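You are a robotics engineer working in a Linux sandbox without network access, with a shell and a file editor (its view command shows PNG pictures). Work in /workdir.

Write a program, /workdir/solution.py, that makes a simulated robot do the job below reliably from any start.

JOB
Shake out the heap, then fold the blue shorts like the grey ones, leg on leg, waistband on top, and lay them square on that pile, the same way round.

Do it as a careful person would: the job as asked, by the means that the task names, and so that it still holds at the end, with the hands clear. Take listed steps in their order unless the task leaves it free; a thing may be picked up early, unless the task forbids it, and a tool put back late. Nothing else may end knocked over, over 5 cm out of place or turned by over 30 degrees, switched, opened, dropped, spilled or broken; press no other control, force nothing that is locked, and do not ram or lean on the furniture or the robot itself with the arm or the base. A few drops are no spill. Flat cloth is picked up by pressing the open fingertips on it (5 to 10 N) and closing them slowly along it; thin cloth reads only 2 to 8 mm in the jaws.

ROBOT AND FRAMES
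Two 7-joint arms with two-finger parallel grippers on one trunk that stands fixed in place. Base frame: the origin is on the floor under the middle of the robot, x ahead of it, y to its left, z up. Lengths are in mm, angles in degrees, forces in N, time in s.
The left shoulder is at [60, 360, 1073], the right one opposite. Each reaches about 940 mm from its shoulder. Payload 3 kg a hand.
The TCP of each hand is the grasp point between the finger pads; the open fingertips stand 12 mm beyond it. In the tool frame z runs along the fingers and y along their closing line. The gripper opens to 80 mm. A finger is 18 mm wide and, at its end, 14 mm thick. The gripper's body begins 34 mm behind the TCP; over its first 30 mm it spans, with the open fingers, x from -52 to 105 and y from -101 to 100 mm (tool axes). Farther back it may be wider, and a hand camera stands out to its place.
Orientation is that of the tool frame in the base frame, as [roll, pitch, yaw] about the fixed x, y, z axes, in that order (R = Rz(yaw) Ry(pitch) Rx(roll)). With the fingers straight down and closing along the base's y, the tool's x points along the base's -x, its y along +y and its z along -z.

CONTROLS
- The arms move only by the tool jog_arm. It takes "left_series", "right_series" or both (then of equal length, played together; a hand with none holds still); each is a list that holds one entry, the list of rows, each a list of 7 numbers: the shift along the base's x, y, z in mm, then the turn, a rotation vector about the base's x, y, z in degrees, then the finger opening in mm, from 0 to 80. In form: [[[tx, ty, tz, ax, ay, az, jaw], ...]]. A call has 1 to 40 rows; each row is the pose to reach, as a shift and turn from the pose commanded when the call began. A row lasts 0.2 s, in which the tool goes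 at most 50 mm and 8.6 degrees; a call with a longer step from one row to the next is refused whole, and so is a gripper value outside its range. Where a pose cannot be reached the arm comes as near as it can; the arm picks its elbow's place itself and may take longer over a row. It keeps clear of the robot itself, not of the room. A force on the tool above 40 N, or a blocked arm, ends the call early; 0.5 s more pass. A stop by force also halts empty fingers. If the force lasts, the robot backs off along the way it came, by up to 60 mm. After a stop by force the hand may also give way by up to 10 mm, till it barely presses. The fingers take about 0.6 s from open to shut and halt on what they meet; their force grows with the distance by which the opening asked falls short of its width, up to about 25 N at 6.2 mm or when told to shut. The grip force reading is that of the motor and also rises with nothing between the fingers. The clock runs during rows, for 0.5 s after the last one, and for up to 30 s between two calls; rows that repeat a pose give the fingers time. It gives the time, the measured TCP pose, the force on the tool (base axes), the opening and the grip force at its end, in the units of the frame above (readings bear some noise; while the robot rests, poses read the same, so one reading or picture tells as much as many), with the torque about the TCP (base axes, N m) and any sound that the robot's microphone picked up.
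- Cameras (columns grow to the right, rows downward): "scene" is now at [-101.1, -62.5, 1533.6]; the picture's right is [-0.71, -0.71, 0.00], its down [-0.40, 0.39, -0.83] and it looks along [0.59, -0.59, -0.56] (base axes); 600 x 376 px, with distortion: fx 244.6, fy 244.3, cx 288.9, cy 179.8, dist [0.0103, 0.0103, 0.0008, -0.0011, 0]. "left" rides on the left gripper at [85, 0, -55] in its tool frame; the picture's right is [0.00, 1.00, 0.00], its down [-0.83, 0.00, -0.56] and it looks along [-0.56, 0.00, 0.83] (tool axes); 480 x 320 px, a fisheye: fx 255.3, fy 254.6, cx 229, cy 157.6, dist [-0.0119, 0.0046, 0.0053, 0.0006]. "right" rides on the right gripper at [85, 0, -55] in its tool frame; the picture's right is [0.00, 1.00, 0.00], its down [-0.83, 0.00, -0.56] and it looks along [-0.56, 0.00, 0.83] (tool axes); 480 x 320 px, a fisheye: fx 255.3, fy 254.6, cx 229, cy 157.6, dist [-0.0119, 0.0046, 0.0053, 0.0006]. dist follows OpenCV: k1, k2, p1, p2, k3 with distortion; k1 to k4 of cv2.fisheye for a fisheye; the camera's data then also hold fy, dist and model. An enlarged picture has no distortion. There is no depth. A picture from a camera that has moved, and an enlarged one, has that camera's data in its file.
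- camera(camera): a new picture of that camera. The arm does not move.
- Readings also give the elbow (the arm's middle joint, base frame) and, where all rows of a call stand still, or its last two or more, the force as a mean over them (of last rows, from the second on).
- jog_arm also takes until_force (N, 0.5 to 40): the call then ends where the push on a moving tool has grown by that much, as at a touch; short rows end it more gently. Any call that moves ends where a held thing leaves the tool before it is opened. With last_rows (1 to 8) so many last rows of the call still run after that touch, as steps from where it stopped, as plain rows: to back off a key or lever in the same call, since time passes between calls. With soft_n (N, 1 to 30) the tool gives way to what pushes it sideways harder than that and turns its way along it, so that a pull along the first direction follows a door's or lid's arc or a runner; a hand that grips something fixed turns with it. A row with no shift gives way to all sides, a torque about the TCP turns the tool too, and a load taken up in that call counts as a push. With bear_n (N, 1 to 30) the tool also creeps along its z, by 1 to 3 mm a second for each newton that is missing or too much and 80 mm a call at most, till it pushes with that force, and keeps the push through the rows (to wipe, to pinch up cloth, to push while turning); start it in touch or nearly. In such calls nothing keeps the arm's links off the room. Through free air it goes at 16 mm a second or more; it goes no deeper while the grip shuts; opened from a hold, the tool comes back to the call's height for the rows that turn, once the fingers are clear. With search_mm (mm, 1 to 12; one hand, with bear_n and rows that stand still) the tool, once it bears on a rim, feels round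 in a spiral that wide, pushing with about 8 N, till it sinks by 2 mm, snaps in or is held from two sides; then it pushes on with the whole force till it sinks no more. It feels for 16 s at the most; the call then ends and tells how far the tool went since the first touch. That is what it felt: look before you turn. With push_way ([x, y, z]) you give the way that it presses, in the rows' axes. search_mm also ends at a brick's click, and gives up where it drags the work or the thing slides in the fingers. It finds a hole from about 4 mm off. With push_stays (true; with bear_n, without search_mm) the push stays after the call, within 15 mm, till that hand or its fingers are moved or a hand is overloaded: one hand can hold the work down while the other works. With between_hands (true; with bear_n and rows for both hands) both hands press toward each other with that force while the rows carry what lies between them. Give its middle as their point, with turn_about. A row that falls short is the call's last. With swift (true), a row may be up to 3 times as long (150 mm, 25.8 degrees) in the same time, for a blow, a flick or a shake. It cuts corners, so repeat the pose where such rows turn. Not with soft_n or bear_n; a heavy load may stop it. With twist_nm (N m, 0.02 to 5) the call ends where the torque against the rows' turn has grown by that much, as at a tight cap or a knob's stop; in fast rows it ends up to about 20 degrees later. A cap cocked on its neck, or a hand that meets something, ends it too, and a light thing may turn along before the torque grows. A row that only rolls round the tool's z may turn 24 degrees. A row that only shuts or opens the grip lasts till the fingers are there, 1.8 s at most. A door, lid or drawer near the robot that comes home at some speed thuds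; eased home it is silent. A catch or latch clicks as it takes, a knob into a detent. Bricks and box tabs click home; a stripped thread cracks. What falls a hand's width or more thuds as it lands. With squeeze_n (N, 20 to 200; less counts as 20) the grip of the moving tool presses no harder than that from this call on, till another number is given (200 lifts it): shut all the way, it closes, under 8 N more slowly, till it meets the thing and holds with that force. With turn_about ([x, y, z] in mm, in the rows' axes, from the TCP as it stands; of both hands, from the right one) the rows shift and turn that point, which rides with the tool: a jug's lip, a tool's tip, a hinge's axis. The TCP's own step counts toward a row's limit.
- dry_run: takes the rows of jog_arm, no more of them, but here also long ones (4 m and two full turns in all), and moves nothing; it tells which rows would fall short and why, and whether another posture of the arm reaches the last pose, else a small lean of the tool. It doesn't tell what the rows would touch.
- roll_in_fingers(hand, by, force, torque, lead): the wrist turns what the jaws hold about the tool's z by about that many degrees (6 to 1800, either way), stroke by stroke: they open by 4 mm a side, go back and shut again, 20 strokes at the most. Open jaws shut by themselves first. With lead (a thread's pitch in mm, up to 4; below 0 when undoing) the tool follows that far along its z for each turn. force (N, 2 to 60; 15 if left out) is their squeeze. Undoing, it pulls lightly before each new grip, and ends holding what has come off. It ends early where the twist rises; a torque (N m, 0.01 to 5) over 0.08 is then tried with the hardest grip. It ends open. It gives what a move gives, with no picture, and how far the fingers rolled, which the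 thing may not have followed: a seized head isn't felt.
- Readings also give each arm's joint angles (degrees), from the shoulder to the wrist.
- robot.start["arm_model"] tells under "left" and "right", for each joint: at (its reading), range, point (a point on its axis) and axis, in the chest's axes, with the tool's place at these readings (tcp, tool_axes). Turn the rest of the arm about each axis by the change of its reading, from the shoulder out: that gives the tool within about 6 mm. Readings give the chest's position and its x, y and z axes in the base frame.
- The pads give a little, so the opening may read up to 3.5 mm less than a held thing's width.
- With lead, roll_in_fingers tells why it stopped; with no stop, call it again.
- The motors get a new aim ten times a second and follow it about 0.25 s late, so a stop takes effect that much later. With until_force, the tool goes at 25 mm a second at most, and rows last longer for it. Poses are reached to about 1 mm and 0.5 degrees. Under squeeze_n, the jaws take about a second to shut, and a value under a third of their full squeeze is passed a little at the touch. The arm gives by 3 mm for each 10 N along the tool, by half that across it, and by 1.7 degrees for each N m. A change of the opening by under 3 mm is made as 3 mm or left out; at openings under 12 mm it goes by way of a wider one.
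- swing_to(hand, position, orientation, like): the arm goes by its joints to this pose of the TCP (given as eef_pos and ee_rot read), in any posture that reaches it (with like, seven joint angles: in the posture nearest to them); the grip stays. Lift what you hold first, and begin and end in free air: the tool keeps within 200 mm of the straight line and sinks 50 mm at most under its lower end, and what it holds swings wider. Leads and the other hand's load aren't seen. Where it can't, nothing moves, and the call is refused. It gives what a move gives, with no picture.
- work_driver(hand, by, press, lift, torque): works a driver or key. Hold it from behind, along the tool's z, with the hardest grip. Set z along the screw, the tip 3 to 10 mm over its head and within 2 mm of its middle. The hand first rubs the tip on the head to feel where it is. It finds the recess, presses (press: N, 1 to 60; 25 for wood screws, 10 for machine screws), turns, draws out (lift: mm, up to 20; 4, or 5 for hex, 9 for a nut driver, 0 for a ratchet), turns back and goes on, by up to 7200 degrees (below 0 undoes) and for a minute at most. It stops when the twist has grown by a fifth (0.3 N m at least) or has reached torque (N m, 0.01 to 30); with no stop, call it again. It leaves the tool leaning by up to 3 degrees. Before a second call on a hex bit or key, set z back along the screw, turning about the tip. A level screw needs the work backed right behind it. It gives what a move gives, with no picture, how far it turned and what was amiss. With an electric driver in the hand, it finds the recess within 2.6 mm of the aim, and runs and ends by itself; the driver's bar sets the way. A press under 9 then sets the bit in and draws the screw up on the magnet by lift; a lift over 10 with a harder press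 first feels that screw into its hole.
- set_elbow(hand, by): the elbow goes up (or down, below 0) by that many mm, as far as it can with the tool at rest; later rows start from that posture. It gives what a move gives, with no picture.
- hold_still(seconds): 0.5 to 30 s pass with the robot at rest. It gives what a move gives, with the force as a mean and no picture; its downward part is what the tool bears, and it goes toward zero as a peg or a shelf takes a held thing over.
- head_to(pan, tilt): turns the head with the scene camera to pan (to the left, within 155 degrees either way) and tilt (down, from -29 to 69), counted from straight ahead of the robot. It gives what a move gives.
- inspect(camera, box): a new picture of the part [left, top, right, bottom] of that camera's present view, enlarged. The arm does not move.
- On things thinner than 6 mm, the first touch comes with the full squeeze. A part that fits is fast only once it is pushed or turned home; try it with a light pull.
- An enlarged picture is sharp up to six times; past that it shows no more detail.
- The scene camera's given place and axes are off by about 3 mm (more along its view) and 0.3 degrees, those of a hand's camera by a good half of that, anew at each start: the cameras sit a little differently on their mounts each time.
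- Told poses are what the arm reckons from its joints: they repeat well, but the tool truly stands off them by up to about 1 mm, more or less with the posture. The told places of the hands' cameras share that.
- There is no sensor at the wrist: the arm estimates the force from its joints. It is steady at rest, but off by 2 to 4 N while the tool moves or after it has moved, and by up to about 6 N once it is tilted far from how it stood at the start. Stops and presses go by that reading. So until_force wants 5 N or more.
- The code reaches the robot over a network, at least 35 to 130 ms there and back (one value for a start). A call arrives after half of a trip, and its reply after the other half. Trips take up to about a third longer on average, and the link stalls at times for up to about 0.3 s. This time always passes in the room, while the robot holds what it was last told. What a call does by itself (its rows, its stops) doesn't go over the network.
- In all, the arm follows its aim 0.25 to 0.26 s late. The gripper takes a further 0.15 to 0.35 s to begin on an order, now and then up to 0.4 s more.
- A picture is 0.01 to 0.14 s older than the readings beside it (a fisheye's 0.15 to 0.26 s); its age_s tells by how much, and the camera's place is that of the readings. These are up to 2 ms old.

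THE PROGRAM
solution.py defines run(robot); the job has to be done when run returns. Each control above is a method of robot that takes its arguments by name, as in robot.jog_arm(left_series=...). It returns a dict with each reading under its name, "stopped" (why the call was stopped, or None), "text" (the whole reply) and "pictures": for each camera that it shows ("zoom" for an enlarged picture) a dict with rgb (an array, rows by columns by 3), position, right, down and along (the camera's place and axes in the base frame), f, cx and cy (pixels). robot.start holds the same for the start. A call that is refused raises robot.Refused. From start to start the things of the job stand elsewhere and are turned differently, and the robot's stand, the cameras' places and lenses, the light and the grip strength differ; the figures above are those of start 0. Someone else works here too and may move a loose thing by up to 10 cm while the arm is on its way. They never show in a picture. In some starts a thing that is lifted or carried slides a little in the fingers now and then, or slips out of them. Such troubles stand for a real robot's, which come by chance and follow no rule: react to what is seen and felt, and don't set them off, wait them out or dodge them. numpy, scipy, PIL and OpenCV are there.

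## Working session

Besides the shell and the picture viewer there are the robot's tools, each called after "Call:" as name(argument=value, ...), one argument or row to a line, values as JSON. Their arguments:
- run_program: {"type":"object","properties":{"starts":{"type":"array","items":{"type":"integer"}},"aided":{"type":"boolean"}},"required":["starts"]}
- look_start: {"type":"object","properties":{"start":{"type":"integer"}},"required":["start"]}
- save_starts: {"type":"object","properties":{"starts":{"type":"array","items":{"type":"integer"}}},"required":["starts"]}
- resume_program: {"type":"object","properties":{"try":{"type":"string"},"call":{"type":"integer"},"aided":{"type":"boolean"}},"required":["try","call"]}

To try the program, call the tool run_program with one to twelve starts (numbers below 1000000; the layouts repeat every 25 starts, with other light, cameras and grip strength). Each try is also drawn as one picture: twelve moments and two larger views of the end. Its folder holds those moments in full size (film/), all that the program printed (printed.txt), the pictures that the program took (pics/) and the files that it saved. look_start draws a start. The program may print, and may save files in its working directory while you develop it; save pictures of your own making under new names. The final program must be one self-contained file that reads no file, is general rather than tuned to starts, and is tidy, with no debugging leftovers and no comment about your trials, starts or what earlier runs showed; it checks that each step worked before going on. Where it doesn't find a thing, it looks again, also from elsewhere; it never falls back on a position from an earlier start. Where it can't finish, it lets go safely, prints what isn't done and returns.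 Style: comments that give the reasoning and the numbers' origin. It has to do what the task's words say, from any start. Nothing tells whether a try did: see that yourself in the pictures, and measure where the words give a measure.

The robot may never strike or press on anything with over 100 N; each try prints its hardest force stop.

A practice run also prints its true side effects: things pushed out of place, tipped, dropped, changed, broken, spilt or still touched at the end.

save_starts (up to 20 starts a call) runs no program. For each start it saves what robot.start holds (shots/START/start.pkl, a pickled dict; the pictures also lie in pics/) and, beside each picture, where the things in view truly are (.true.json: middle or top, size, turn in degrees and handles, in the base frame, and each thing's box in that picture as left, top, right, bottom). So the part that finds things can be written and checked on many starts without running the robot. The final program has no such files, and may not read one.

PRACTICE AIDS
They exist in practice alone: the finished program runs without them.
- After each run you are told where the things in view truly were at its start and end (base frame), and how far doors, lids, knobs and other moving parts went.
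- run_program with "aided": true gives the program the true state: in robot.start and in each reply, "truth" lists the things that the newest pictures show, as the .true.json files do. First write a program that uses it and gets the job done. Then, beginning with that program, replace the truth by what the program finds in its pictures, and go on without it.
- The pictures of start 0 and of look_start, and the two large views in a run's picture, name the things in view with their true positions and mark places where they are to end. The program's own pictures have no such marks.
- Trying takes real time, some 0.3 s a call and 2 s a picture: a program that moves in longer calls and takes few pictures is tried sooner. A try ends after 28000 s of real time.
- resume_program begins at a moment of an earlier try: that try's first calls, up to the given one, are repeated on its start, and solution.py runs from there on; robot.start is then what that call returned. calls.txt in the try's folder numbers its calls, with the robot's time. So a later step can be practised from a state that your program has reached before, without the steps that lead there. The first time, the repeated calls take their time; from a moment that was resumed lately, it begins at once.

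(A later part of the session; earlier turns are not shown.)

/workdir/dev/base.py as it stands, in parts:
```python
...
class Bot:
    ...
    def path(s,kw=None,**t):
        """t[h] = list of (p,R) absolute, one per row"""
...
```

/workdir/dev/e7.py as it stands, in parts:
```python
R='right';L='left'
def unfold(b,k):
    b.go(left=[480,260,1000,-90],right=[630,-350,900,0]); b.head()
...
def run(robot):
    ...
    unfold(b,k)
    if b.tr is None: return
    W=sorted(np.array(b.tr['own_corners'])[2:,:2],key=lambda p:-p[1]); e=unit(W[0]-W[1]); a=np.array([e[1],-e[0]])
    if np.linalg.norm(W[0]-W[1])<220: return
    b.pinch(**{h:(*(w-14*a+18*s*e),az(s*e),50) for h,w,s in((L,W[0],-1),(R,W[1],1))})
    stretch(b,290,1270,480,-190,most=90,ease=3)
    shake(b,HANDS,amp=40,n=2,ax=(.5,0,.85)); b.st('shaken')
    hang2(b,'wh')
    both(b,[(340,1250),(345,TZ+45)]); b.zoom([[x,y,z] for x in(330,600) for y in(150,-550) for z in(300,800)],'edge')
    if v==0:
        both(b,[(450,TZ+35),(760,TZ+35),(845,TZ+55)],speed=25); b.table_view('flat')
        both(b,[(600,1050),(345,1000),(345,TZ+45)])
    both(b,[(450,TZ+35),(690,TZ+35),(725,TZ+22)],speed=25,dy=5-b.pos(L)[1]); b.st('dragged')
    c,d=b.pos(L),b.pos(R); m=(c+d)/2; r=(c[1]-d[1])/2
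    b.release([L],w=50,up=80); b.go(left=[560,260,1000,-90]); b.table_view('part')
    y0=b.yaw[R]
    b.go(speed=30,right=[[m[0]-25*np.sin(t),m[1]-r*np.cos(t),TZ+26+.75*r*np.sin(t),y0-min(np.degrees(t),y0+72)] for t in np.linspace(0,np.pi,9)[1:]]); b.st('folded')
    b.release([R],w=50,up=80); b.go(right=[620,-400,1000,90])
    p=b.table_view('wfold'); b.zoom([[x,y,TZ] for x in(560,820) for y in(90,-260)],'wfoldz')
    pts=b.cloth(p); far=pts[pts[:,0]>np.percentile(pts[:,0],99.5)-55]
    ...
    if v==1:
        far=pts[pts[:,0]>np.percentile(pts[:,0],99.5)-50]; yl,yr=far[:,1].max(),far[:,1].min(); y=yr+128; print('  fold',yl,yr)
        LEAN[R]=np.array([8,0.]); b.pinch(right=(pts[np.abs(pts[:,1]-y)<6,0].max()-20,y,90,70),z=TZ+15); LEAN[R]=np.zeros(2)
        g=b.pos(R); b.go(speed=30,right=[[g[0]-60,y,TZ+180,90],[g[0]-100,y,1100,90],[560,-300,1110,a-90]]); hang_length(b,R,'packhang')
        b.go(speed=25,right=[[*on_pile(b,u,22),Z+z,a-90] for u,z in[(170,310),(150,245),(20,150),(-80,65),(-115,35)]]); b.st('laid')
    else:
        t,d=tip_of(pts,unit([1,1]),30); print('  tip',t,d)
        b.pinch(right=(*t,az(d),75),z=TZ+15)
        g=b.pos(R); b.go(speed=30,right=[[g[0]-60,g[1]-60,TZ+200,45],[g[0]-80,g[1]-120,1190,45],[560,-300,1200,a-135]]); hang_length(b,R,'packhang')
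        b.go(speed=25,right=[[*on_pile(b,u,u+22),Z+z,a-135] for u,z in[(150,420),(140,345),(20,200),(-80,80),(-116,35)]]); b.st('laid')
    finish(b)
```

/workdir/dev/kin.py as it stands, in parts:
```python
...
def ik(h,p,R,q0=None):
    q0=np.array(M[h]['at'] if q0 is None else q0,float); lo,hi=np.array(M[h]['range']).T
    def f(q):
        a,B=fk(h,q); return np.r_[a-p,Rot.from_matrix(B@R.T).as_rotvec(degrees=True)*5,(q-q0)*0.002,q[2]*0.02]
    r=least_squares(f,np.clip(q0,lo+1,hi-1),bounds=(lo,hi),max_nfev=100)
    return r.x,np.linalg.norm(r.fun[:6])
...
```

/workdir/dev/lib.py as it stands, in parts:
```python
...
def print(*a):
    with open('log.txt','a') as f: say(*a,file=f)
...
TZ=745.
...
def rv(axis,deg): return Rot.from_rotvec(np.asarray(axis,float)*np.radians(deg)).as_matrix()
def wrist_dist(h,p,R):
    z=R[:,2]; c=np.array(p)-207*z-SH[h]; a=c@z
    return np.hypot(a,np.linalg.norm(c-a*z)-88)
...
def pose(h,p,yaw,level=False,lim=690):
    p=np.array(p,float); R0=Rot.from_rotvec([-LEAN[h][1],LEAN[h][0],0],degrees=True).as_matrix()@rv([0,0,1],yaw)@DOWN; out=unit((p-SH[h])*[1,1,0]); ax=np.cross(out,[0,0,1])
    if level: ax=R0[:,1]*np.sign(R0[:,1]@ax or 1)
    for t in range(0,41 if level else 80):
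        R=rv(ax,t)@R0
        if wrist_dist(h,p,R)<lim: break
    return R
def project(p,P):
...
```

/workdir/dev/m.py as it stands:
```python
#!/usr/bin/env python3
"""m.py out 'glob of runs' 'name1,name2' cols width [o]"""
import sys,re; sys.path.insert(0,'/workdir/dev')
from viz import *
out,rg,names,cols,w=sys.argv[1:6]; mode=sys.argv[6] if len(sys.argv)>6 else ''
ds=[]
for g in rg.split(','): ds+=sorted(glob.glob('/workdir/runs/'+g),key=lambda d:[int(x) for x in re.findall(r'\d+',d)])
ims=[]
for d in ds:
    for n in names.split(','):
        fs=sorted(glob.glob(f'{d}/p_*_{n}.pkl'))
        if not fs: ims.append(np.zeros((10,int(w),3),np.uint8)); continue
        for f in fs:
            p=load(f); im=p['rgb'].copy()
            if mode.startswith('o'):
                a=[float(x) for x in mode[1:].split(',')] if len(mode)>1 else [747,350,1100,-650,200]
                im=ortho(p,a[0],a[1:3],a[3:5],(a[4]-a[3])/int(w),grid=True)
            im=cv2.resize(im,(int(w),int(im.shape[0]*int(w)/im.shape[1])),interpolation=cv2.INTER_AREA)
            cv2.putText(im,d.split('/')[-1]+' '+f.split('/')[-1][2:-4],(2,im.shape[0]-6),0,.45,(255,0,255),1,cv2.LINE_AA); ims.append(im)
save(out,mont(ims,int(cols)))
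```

```bash
cd /workdir && python3 - <<'E'
import sys; sys.path.insert(0,'dev')
import kin, numpy as np
from scipy.spatial.transform import Rotation as Rot
D=np.diag([-1.,1,-1])
for h,p in(('right',[725,5,771]),('right',[725,-360,771]),('right',[345,-360,790]),('left',[725,5,771])):
    for sgn in(1,-1):
        q=np.array([20,30,0,90,0,60,0.])
        for yaw in range(0,220,30):
            q,e=kin.ik(h,np.array(p),Rot.from_euler('z',sgn*yaw,degrees=True).as_matrix()@D,q)
            if yaw in(0,60,90,150,210): print(h,p,sgn*yaw,q.round(),round(e))
E
```

```text
right [725, 5, 771] 0 [29. 62. -0. 66.  0. 52. 29.] 0
right [725, 5, 771] 60 [ 29.  62.   0.  66.  -0.  52. -31.] 0
right [725, 5, 771] 90 [ 29.  62.   0.  66.  -0.  52. -61.] 0
right [725, 5, 771] 150 [  29.   62.    0.   66.   -0.   52. -121.] 0
right [725, 5, 771] 210 [  29.   62.    0.   66.   -0.   52. -181.] 0
right [725, 5, 771] 0 [29. 62. -0. 66.  0. 52. 29.] 0
right [725, 5, 771] -60 [29. 62. -0. 66.  0. 52. 89.] 0
right [725, 5, 771] -90 [ 30.  62.  -1.  66.   2.  52. 118.] 0
right [725, 5, 771] -150 [ 73.  77. -63.  88.  90.  60. 119.] 115
right [725, 5, 771] -210 [ 24.  65.  10.  60. 164. -33.  69.] 137
right [725, -360, 771] 0 [ 0. 45. -0. 98.  0. 37. -0.] 0
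right [725, -360, 771] 60 [ -0.  45.   0.  98.  -0.  37. -60.] 0
right [725, -360, 771] 90 [ -0.  45.   0.  98.  -0.  37. -90.] 0
right [725, -360, 771] 150 [  -0.   45.    0.   98.   -0.   37. -150.] 0
right [725, -360, 771] 210 [  -1.   45.    1.   98.   -2.   37. -209.] 0
right [725, -360, 771] 0 [ 0. 45. -0. 98.  0. 37. -0.] 0
right [725, -360, 771] -60 [ 0. 45. -0. 98.  0. 37. 60.] 0
right [725, -360, 771] -90 [ 0. 45. -0. 98.  0. 37. 90.] 0
right [725, -360, 771] -150 [ 42.  62. -50.  94.  58.  53. 119.] 0
right [725, -360, 771] -210 [ -5.  58.  11.  75. 164. -33.  41.] 90
right [345, -360, 790] 0 [  6.   5.  -2. 174.  12.   1.  -9.] 0
right [345, -360, 790] 60 [ -5.   5.   2. 174. -12.   1. -51.] 0
right [345, -360, 790] 90 [ -5.   5.   2. 174. -12.   1. -81.] 0
right [345, -360, 790] 150 [  -5.    5.    2.  174.  -12.    1. -141.] 0
right [345, -360, 790] 210 [  -5.    5.    2.  174.  -12.    1. -201.] 0
right [345, -360, 790] 0 [  6.   5.  -2. 174.  12.   1.  -9.] 0
right [345, -360, 790] -60 [  6.   5.  -2. 174.  13.   1.  51.] 0
right [345, -360, 790] -90 [  6.   5.  -2. 174.  13.   1.  81.] 0
right [345, -360, 790] -150 [ 30.   7. -18. 171.  44.   3. 119.] 0
right [345, -360, 790] -210 [ -9.  20.  13. 144. 164. -17.  49.] 0
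left [725, 5, 771] 0 [28. 61. -0. 69.  0. 51. 28.] 0
left [725, 5, 771] 60 [28. 61. -0. 68.  0. 51. 88.] 0
left [725, 5, 771] 90 [ 28.  61.  -0.  68.   0.  51. 118.] 0
left [725, 5, 771] 150 [ 73.  77. -64.  89.  90.  61. 119.] 111
left [725, 5, 771] 210 [ 24.  65.  10.  61. 164. -33.  68.] 135
left [725, 5, 771] 0 [28. 61. -0. 69.  0. 51. 28.] 0
left [725, 5, 771] -60 [ 28.  61.   0.  68.  -0.  51. -32.] 0
left [725, 5, 771] -90 [ 28.  61.   0.  68.  -0.  51. -62.] 0
left [725, 5, 771] -150 [  28.   61.    0.   68.   -0.   51. -122.] 0
left [725, 5, 771] -210 [  28.   61.    0.   68.   -0.   51. -182.] 0
```

```bash
cd /workdir && python3 - <<'E'
s=open('dev/lib.py').read()
s=s.replace("""    for t in range(0,41 if level else 80):
        R=rv(ax,t)@R0
        if wrist_dist(h,p,R)<lim: break
    return R""","""    sign=-1 if wrist_dist(h,p,R0)<270 else 1
    for t in range(0,41 if level else 80):
        R=rv(ax,sign*t)@R0
        if 270<=wrist_dist(h,p,R)<lim: break
    return R""")
open('dev/lib.py','w').write(s)
s=open('dev/e7.py').read()
s=s.replace("[(340,1250),(345,TZ+45)]","EDGE").replace("R='right';L='left'","R='right';L='left'\nEDGE=[(330,1260),(335,1150),(370,1000),(378,TZ+45)]").replace("(345,1000),(345,TZ+45)","(400,1000),(378,TZ+45)")
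open('dev/e7.py','w').write(s)
E
cat dev/lib.py dev/e7.py > solution.py && python3 dev/mock.py 0 3 4
```

```text
total 189.4 87
total 214.80000000000013 102
  MOCK unreachable right [ 697. -721. 1005.] [-164.  -74.   91.   74.   76.   92.   71.] 4
  MOCK unreachable right [ 553. -894.  812.] [-164.  -99.   91.   98.  100.   82.   48.] 72
  MOCK unreachable right [ 553. -894.  885.] [-164.  -89.   90.   99.   91.   82.   47.] 72
  MOCK unreachable right [ 550. -883.  939.] [-164.  -79.   90.   98.   81.   81.   32.] 62
total 217.00000000000009 102
```

```bash
cd /workdir && sed -i 's/\[560,-300,1200,a-135\]/[560,-300,1200,-100]/' dev/e7.py && cat dev/lib.py dev/e7.py > solution.py && python3 dev/mock.py 4
```

```text
total 216.2000000000001 102
```

Call:
run_program(
  starts=[0,1,2,3,4,5,6,7,8,9,10,11],
  aided=true,
)

```text
start 0: the program ran to its end; ended at 208 s after 87 calls; force stops 0; side effects: none; picture: runs/012_start0/film.png
truly, at the start (base frame, mm): blue shorts middle [632.0, -355.0, 778.0], its own corners (two of the hem, then the upper outer ends) [[583.0, -344.0, 746.0], [589.0, -461.0, 746.0], [697.0, -476.0, 748.0], [724.0, -326.0, 748.0]], the middle of its top edge [652.0, -431.0, 746.0], 18% lying open; folded grey shorts middle [623.0, -720.0, 769.0], turned -83.0 degrees
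truly, at the end (base frame, mm): blue shorts middle [655.0, -670.0, 799.0], its own corners (two of the hem, then the upper outer ends) [[558.0, -597.0, 778.0], [761.0, -717.0, 773.0], [660.0, -657.0, 831.0], [784.0, -753.0, 788.0]], the middle of its top edge [756.0, -624.0, 823.0], 21% lying open

start 1: the program ran to its end; ended at 206 s after 87 calls; force stops 1, the hardest at 40 N; side effects: none; picture: runs/012_start1/film.png
truly, at the start (base frame, mm): blue shorts middle [632.0, -355.0, 778.0], its own corners (two of the hem, then the upper outer ends) [[583.0, -344.0, 746.0], [589.0, -461.0, 746.0], [697.0, -476.0, 748.0], [724.0, -326.0, 748.0]], the middle of its top edge [652.0, -431.0, 746.0], 18% lying open
truly, at the end (base frame, mm): blue shorts middle [662.0, -651.0, 795.0], its own corners (two of the hem, then the upper outer ends) [[533.0, -648.0, 778.0], [791.0, -552.0, 749.0], [526.0, -746.0, 793.0], [719.0, -757.0, 787.0]], the middle of its top edge [706.0, -689.0, 825.0], 26% lying open

start 2: the program ran to its end; ended at 236 s after 102 calls; force stops 1, the hardest at 51 N; side effects: none; picture: runs/012_start2/film.png
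truly, at the start (base frame, mm): blue shorts middle [632.0, -355.0, 778.0], its own corners (two of the hem, then the upper outer ends) [[583.0, -344.0, 746.0], [589.0, -461.0, 746.0], [697.0, -476.0, 748.0], [724.0, -326.0, 748.0]], the middle of its top edge [652.0, -431.0, 746.0], 18% lying open; folded grey shorts middle [629.0, -800.0, 769.0], turned -81.0 degrees
truly, at the end (base frame, mm): blue shorts middle [649.0, -730.0, 794.0], its own corners (two of the hem, then the upper outer ends) [[765.0, -540.0, 748.0], [664.0, -563.0, 746.0], [495.0, -778.0, 820.0], [559.0, -760.0, 797.0]], the middle of its top edge [646.0, -707.0, 840.0], 33% lying open

start 3: the program ran to its end; ended at 234 s after 102 calls; force stops 1, the hardest at 58 N; side effects: none; picture: runs/012_start3/film.png
truly, at the start (base frame, mm): blue shorts middle [632.0, -355.0, 778.0], its own corners (two of the hem, then the upper outer ends) [[583.0, -344.0, 746.0], [589.0, -461.0, 746.0], [697.0, -476.0, 748.0], [724.0, -326.0, 748.0]], the middle of its top edge [652.0, -431.0, 746.0], 18% lying open; folded grey shorts middle [632.0, -714.0, 769.0], turned -91.0 degrees; folded grey shorts middle [626.0, -720.0, 753.0], turned -93.0 degrees
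truly, at the end (base frame, mm): blue shorts middle [607.0, -693.0, 797.0], its own corners (two of the hem, then the upper outer ends) [[720.0, -782.0, 779.0], [703.0, -718.0, 782.0], [715.0, -780.0, 808.0], [704.0, -777.0, 786.0]], the middle of its top edge [761.0, -636.0, 780.0], 22% lying open

start 4: the program ran to its end; ended at 231 s after 102 calls; force stops 0; side effects: none; picture: runs/012_start4/film.png
truly, at the start (base frame, mm): blue shorts middle [632.0, -355.0, 778.0], its own corners (two of the hem, then the upper outer ends) [[583.0, -344.0, 746.0], [589.0, -461.0, 746.0], [697.0, -476.0, 748.0], [724.0, -326.0, 748.0]], the middle of its top edge [652.0, -431.0, 746.0], 18% lying open; folded grey shorts middle [655.0, -696.0, 769.0], turned -91.0 degrees; folded grey shorts middle [649.0, -702.0, 753.0], turned -94.0 degrees
truly, at the end (base frame, mm): blue shorts middle [650.0, -703.0, 795.0], its own corners (two of the hem, then the upper outer ends) [[650.0, -621.0, 778.0], [797.0, -624.0, 746.0], [667.0, -553.0, 778.0], [716.0, -813.0, 786.0]], the middle of its top edge [661.0, -660.0, 822.0], 27% lying open

start 5: the program ran to its end; ended at 243 s after 103 calls; force stops 0; side effects: none; picture: runs/012_start5/film.png
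truly, at the start (base frame, mm): blue shorts middle [632.0, -355.0, 778.0], its own corners (two of the hem, then the upper outer ends) [[583.0, -344.0, 746.0], [589.0, -461.0, 746.0], [697.0, -476.0, 748.0], [724.0, -326.0, 748.0]], the middle of its top edge [652.0, -431.0, 746.0], 18% lying open
truly, at the end (base frame, mm): blue shorts middle [698.0, -709.0, 787.0], its own corners (two of the hem, then the upper outer ends) [[916.0, -501.0, 752.0], [630.0, -822.0, 778.0], [719.0, -812.0, 828.0], [794.0, -539.0, 779.0]], the middle of its top edge [804.0, -695.0, 799.0], 33% lying open

start 6: the program ran to its end; ended at 207 s after 87 calls; force stops 0; side effects: none; picture: runs/012_start6/film.png
truly, at the start (base frame, mm): blue shorts middle [632.0, -355.0, 778.0], its own corners (two of the hem, then the upper outer ends) [[583.0, -344.0, 746.0], [589.0, -461.0, 746.0], [697.0, -476.0, 748.0], [724.0, -326.0, 748.0]], the middle of its top edge [652.0, -431.0, 746.0], 18% lying open
truly, at the end (base frame, mm): blue shorts middle [630.0, -719.0, 792.0], its own corners (two of the hem, then the upper outer ends) [[526.0, -765.0, 779.0], [737.0, -531.0, 756.0], [514.0, -860.0, 799.0], [683.0, -812.0, 798.0]], the middle of its top edge [509.0, -814.0, 798.0], 30% lying open

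start 7: the program ran to its end; ended at 210 s after 87 calls; force stops 0; side effects: none; picture: runs/012_start7/film.png
truly, at the start (base frame, mm): blue shorts middle [632.0, -355.0, 778.0], its own corners (two of the hem, then the upper outer ends) [[583.0, -344.0, 746.0], [589.0, -461.0, 746.0], [697.0, -476.0, 748.0], [724.0, -326.0, 748.0]], the middle of its top edge [652.0, -431.0, 746.0], 18% lying open; folded grey shorts middle [691.0, -703.0, 769.0], turned -76.0 degrees; folded grey shorts middle [687.0, -710.0, 753.0], turned -79.0 degrees
truly, at the end (base frame, mm): blue shorts middle [741.0, -620.0, 792.0], its own corners (two of the hem, then the upper outer ends) [[837.0, -629.0, 746.0], [796.0, -513.0, 748.0], [560.0, -683.0, 778.0], [775.0, -711.0, 804.0]], the middle of its top edge [702.0, -628.0, 840.0], 27% lying open

start 8: the program ran to its end; ended at 244 s after 102 calls; force stops 0; side effects: none; picture: runs/012_start8/film.png
truly, at the start (base frame, mm): blue shorts middle [632.0, -355.0, 778.0], its own corners (two of the hem, then the upper outer ends) [[583.0, -344.0, 746.0], [589.0, -461.0, 746.0], [697.0, -476.0, 748.0], [724.0, -326.0, 748.0]], the middle of its top edge [652.0, -431.0, 746.0], 18% lying open; folded grey shorts middle [612.0, -717.0, 769.0], turned -77.0 degrees
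truly, at the end (base frame, mm): blue shorts middle [576.0, -90.0, 745.0], its own corners (two of the hem, then the upper outer ends) [[535.0, -375.0, 761.0], [385.0, 71.0, 623.0], [752.0, 21.0, 752.0], [803.0, -23.0, 781.0]], the middle of its top edge [777.0, -137.0, 755.0], 55% lying open

start 9: the program ran to its end; ended at 231 s after 102 calls; force stops 1, the hardest at 40 N; side effects: none; picture: runs/012_start9/film.png
truly, at the start (base frame, mm): blue shorts middle [632.0, -355.0, 778.0], its own corners (two of the hem, then the upper outer ends) [[583.0, -344.0, 746.0], [589.0, -461.0, 746.0], [697.0, -476.0, 748.0], [724.0, -326.0, 748.0]], the middle of its top edge [652.0, -431.0, 746.0], 18% lying open
truly, at the end (base frame, mm): blue shorts middle [621.0, -799.0, 795.0], its own corners (two of the hem, then the upper outer ends) [[820.0, -734.0, 746.0], [756.0, -717.0, 747.0], [484.0, -745.0, 825.0], [522.0, -801.0, 799.0]], the middle of its top edge [660.0, -772.0, 850.0], 29% lying open

start 10: the program ran to its end; ended at 238 s after 103 calls; force stops 1, the hardest at 51 N; side effects: none; picture: runs/012_start10/film.png
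truly, at the start (base frame, mm): blue shorts middle [632.0, -355.0, 778.0], its own corners (two of the hem, then the upper outer ends) [[583.0, -344.0, 746.0], [589.0, -461.0, 746.0], [697.0, -476.0, 748.0], [724.0, -326.0, 748.0]], the middle of its top edge [652.0, -431.0, 746.0], 18% lying open
truly, at the end (base frame, mm): blue shorts middle [681.0, -724.0, 783.0], its own corners (two of the hem, then the upper outer ends) [[595.0, -739.0, 791.0], [786.0, -421.0, 758.0], [757.0, -534.0, 754.0], [731.0, -886.0, 791.0]], the middle of its top edge [764.0, -712.0, 792.0], 37% lying open

start 11: the program ran to its end; ended at 250 s after 109 calls; force stops 1, the hardest at 42 N; side effects: none; picture: runs/012_start11/film.png
truly, at the start (base frame, mm): blue shorts middle [632.0, -355.0, 778.0], its own corners (two of the hem, then the upper outer ends) [[583.0, -344.0, 746.0], [589.0, -461.0, 746.0], [697.0, -476.0, 748.0], [724.0, -326.0, 748.0]], the middle of its top edge [652.0, -431.0, 746.0], 18% lying open
truly, at the end (base frame, mm): blue shorts middle [645.0, -77.0, 755.0], its own corners (two of the hem, then the upper outer ends) [[465.0, -221.0, 763.0], [388.0, 106.0, 713.0], [822.0, 2.0, 749.0], [841.0, 1.0, 800.0]], the middle of its top edge [845.0, -134.0, 759.0], 50% lying open
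```

```bash
cd /workdir && python3 dev/m.py v1.png '012_start[0-5]' hem,waist,wh,edge,part,wfold 6 320 && python3 dev/m.py v2.png '012_start[6-9],012_start1[01]' hem,waist,wh,edge,part,wfold 6 320
```

```text
(no output)
```

View /workdir/v1.png

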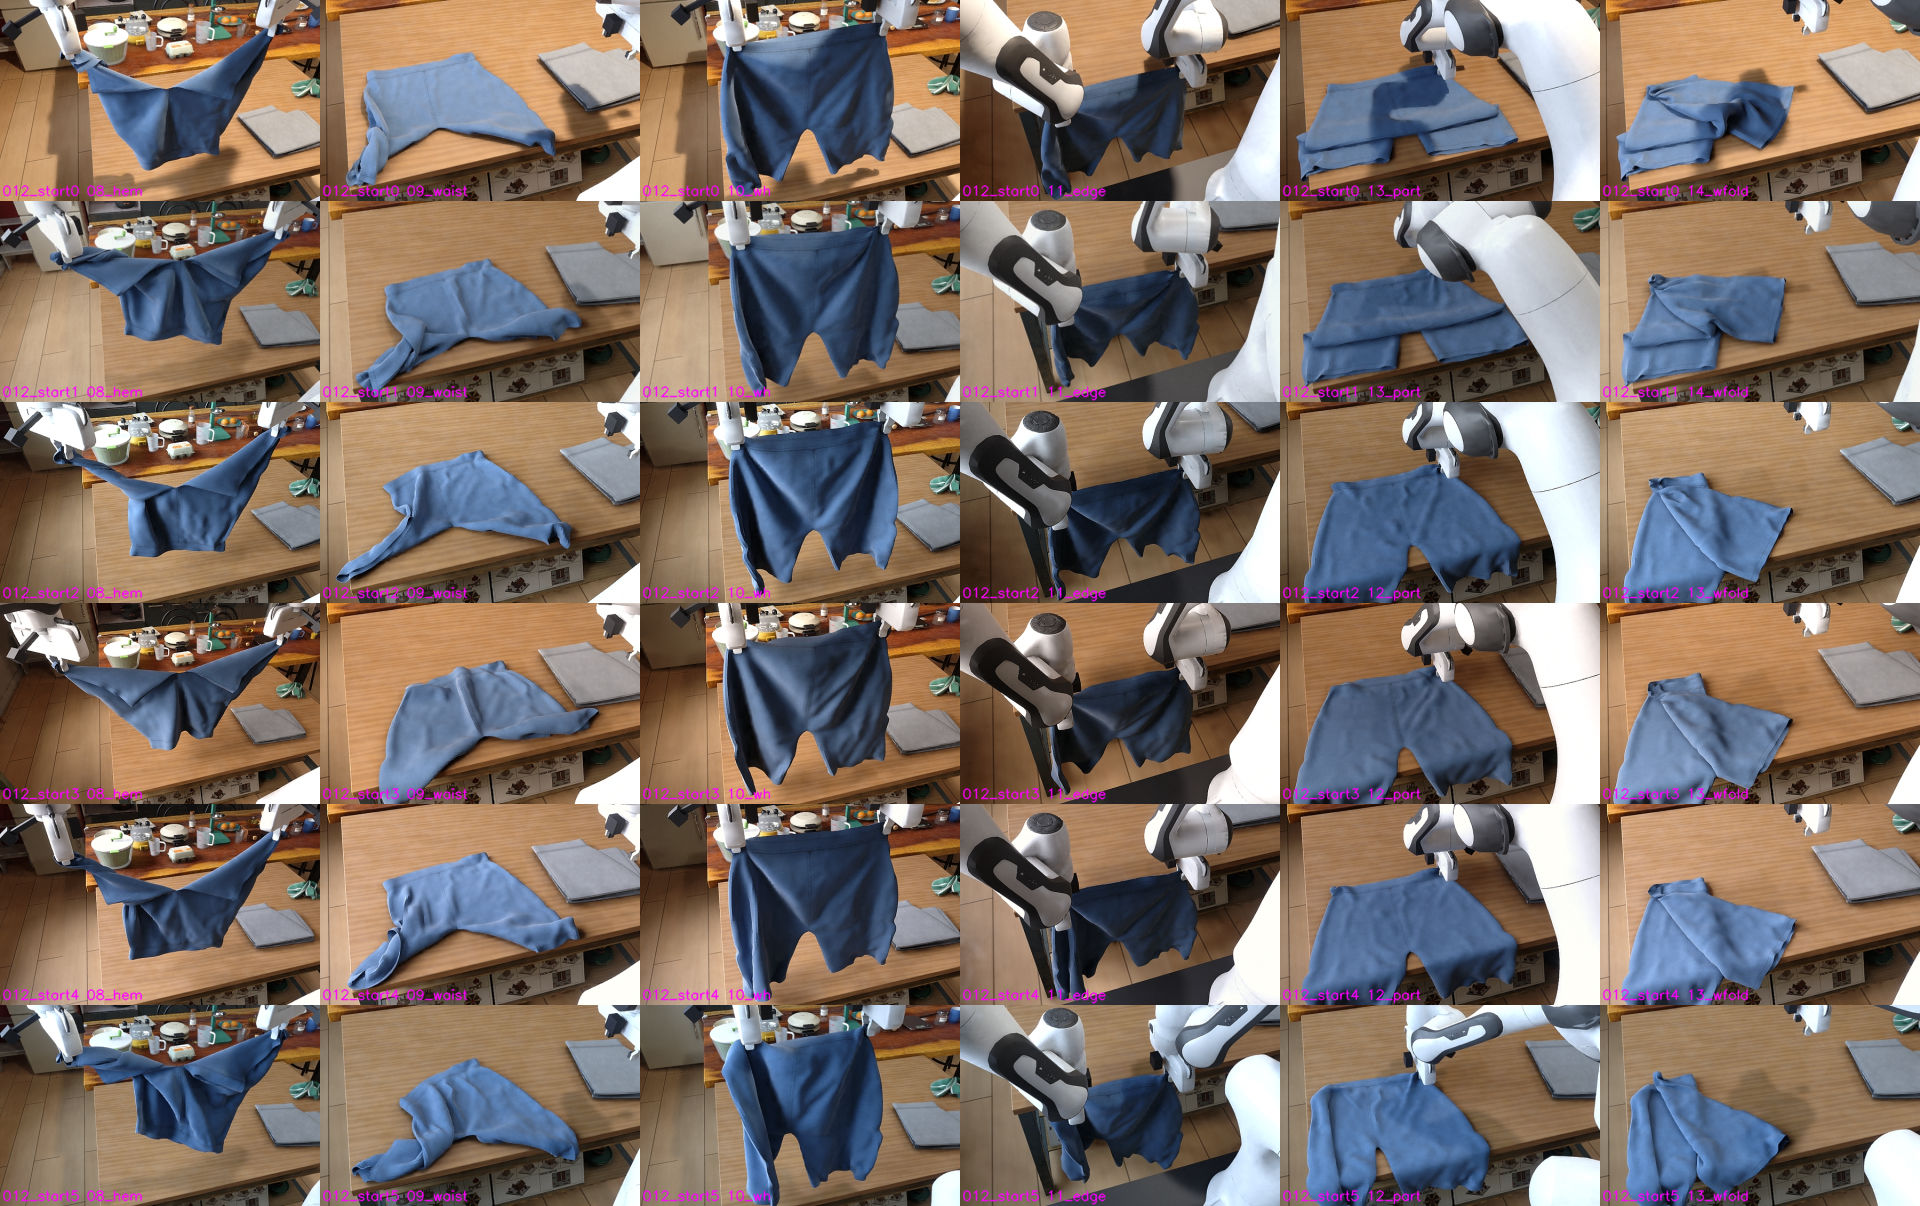

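View /workdir/v2.png

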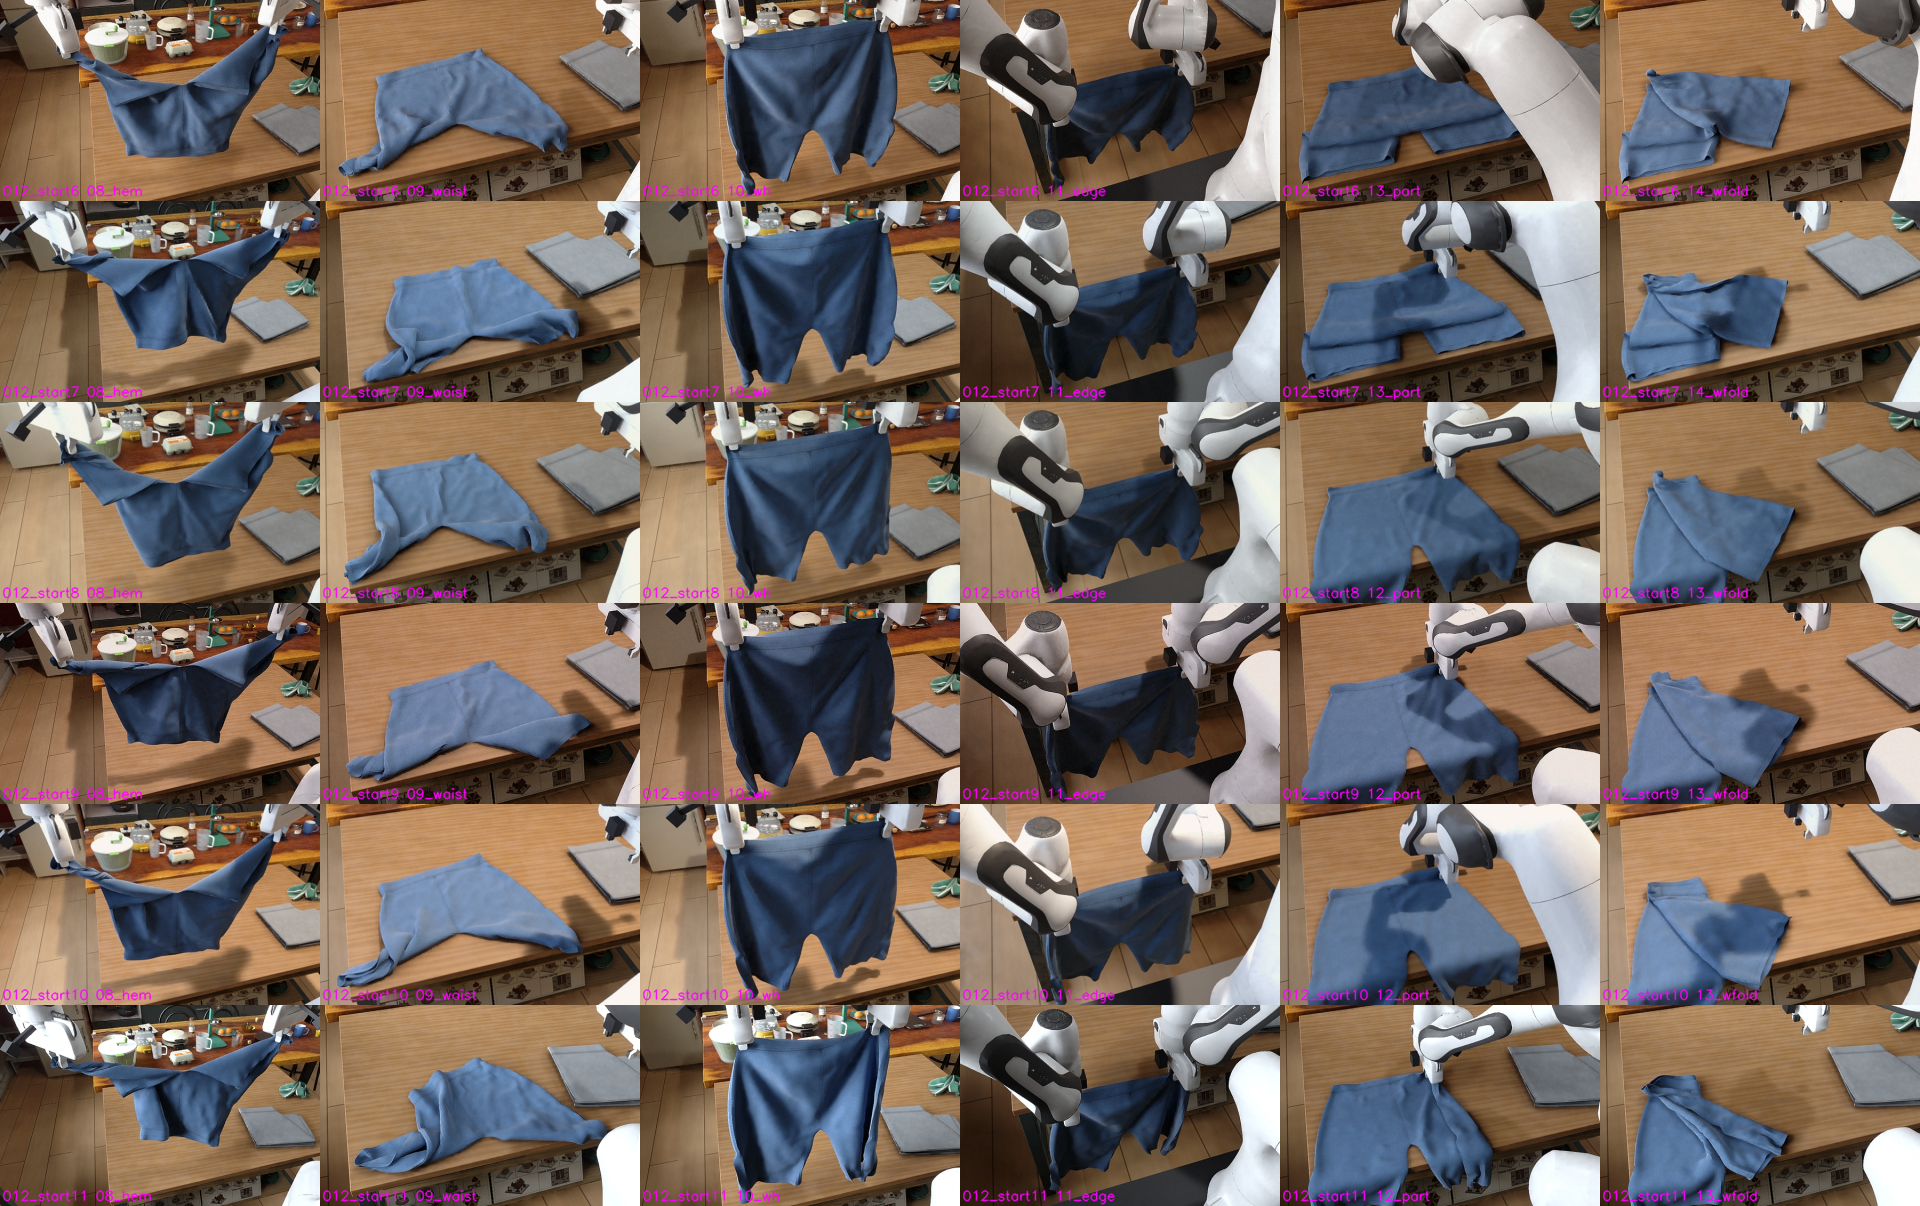

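```bash
cd /workdir && python3 dev/m.py v1.png '012_start[2-5],012_start[89],012_start10' wfoldz,strip,stripflat,packz,packhang,final 6 320 && python3 dev/m.py v2.png '012_start[0167]' flat,wfoldz,strip,final 4 450; grep -h -E "PINCH|flat|!!" runs/012_start0/log.txt runs/012_start2/log.txt runs/012_start4/log.txt | cut -c1-170; grep -h "T flat" runs/012_start*/log.txt
```

```text
 PINCH right z759.4>759.1 6.2s F6.1 w6.5 g9.5 
 PINCH left z761.7>760.9 6.2s F5.1 w6.1 g10.4 
 PINCH right z760.3>759.9 6.2s F6.3 w6.5 g7.9 
 PINCH left z762.9>762.8 2.6s F5.2 w3.9 g25.0 
 PINCH right z761.2>760.7 2.3s F5.7 w9.4 g23.8 
  T flat [[401, -443, 761], [440, 118, 744], [846, 2, 797], [859, -371, 798]] neck [877.0, -190.0, 787.0] open 0.89 top 812.0
 PINCH right z762.4>765.9 2.8s F5.7 w8.4 g15.8 
 PINCH right z761.3>761.1 3.6s F6.3 w4.9 g27.6 
 PINCH left z760.5>760.0 3.5s F6.2 w3.4 g39.1 
 PINCH right z761.2>760.7 3.7s F3.4 w3.6 g39.3 
 PINCH left z760.3>760.3 3.4s F6.1 w4.7 g36.2 
 PINCH right z760.9>760.9 3.0s F6.3 w4.9 g35.6 
 PINCH left z766.4>765.7 3.4s F7.3 w0.0 g22.8 
 PINCH right z763.7>765.6 3.1s F6.5 w1.8 g36.2 
  !! stopped stopped in row 25 (left hand): the force on the tool passed its limit at 51 N (the readings are from after the stop); the commanded pose is now the measured 
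  T stripflat [[338, -134, 635], [367, -138, 596], [636, -312, 746], [677, -284, 759]] neck [810.0, -228.0, 783.0] open 0.34 top 797.0
 PINCH right z763.9>763.2 3.4s F7.3 w5.7 g36.0 
 PINCH right z760.1>760.0 3.1s F7.5 w8.2 g21.8 
 PINCH left z759.0>758.8 6.2s F6.0 w4.4 g6.7 
 PINCH right z760.3>759.9 3.1s F4.5 w7.7 g16.7 
 PINCH left z761.7>761.2 2.7s F4.8 w8.7 g22.8 
 PINCH right z760.5>760.7 1.9s F5.3 w3.6 g7.0 
 PINCH left z763.0>764.2 1.9s F5.0 w1.9 g22.7 
 PINCH right z766.1>761.0 3.1s F6.0 w0.0 g17.6 
  T stripflat [[395, 44, 715], [380, 29, 559], [568, -249, 746], [835, -47, 782]] neck [727.0, -135.0, 749.0] open 0.4 top 800.0
 PINCH right z769.6>762.1 5.3s F7.0 w10.0 g19.2 
  T flat [[401, -443, 761], [440, 118, 744], [846, 2, 797], [859, -371, 798]] neck [877.0, -190.0, 787.0] open 0.89 top 812.0
  T flat [[392, -461, 761], [417, 120, 737], [833, -12, 796], [827, -369, 788]] neck [836.0, -194.0, 800.0] open 0.87 top 820.0
  T flat [[419, -462, 765], [422, 111, 750], [854, -9, 805], [854, -370, 800]] neck [873.0, -195.0, 798.0] open 0.9 top 812.0
  T flat [[415, -470, 761], [429, 97, 758], [854, -2, 794], [861, -371, 806]] neck [869.0, -188.0, 796.0] open 0.88 top 817.0
```

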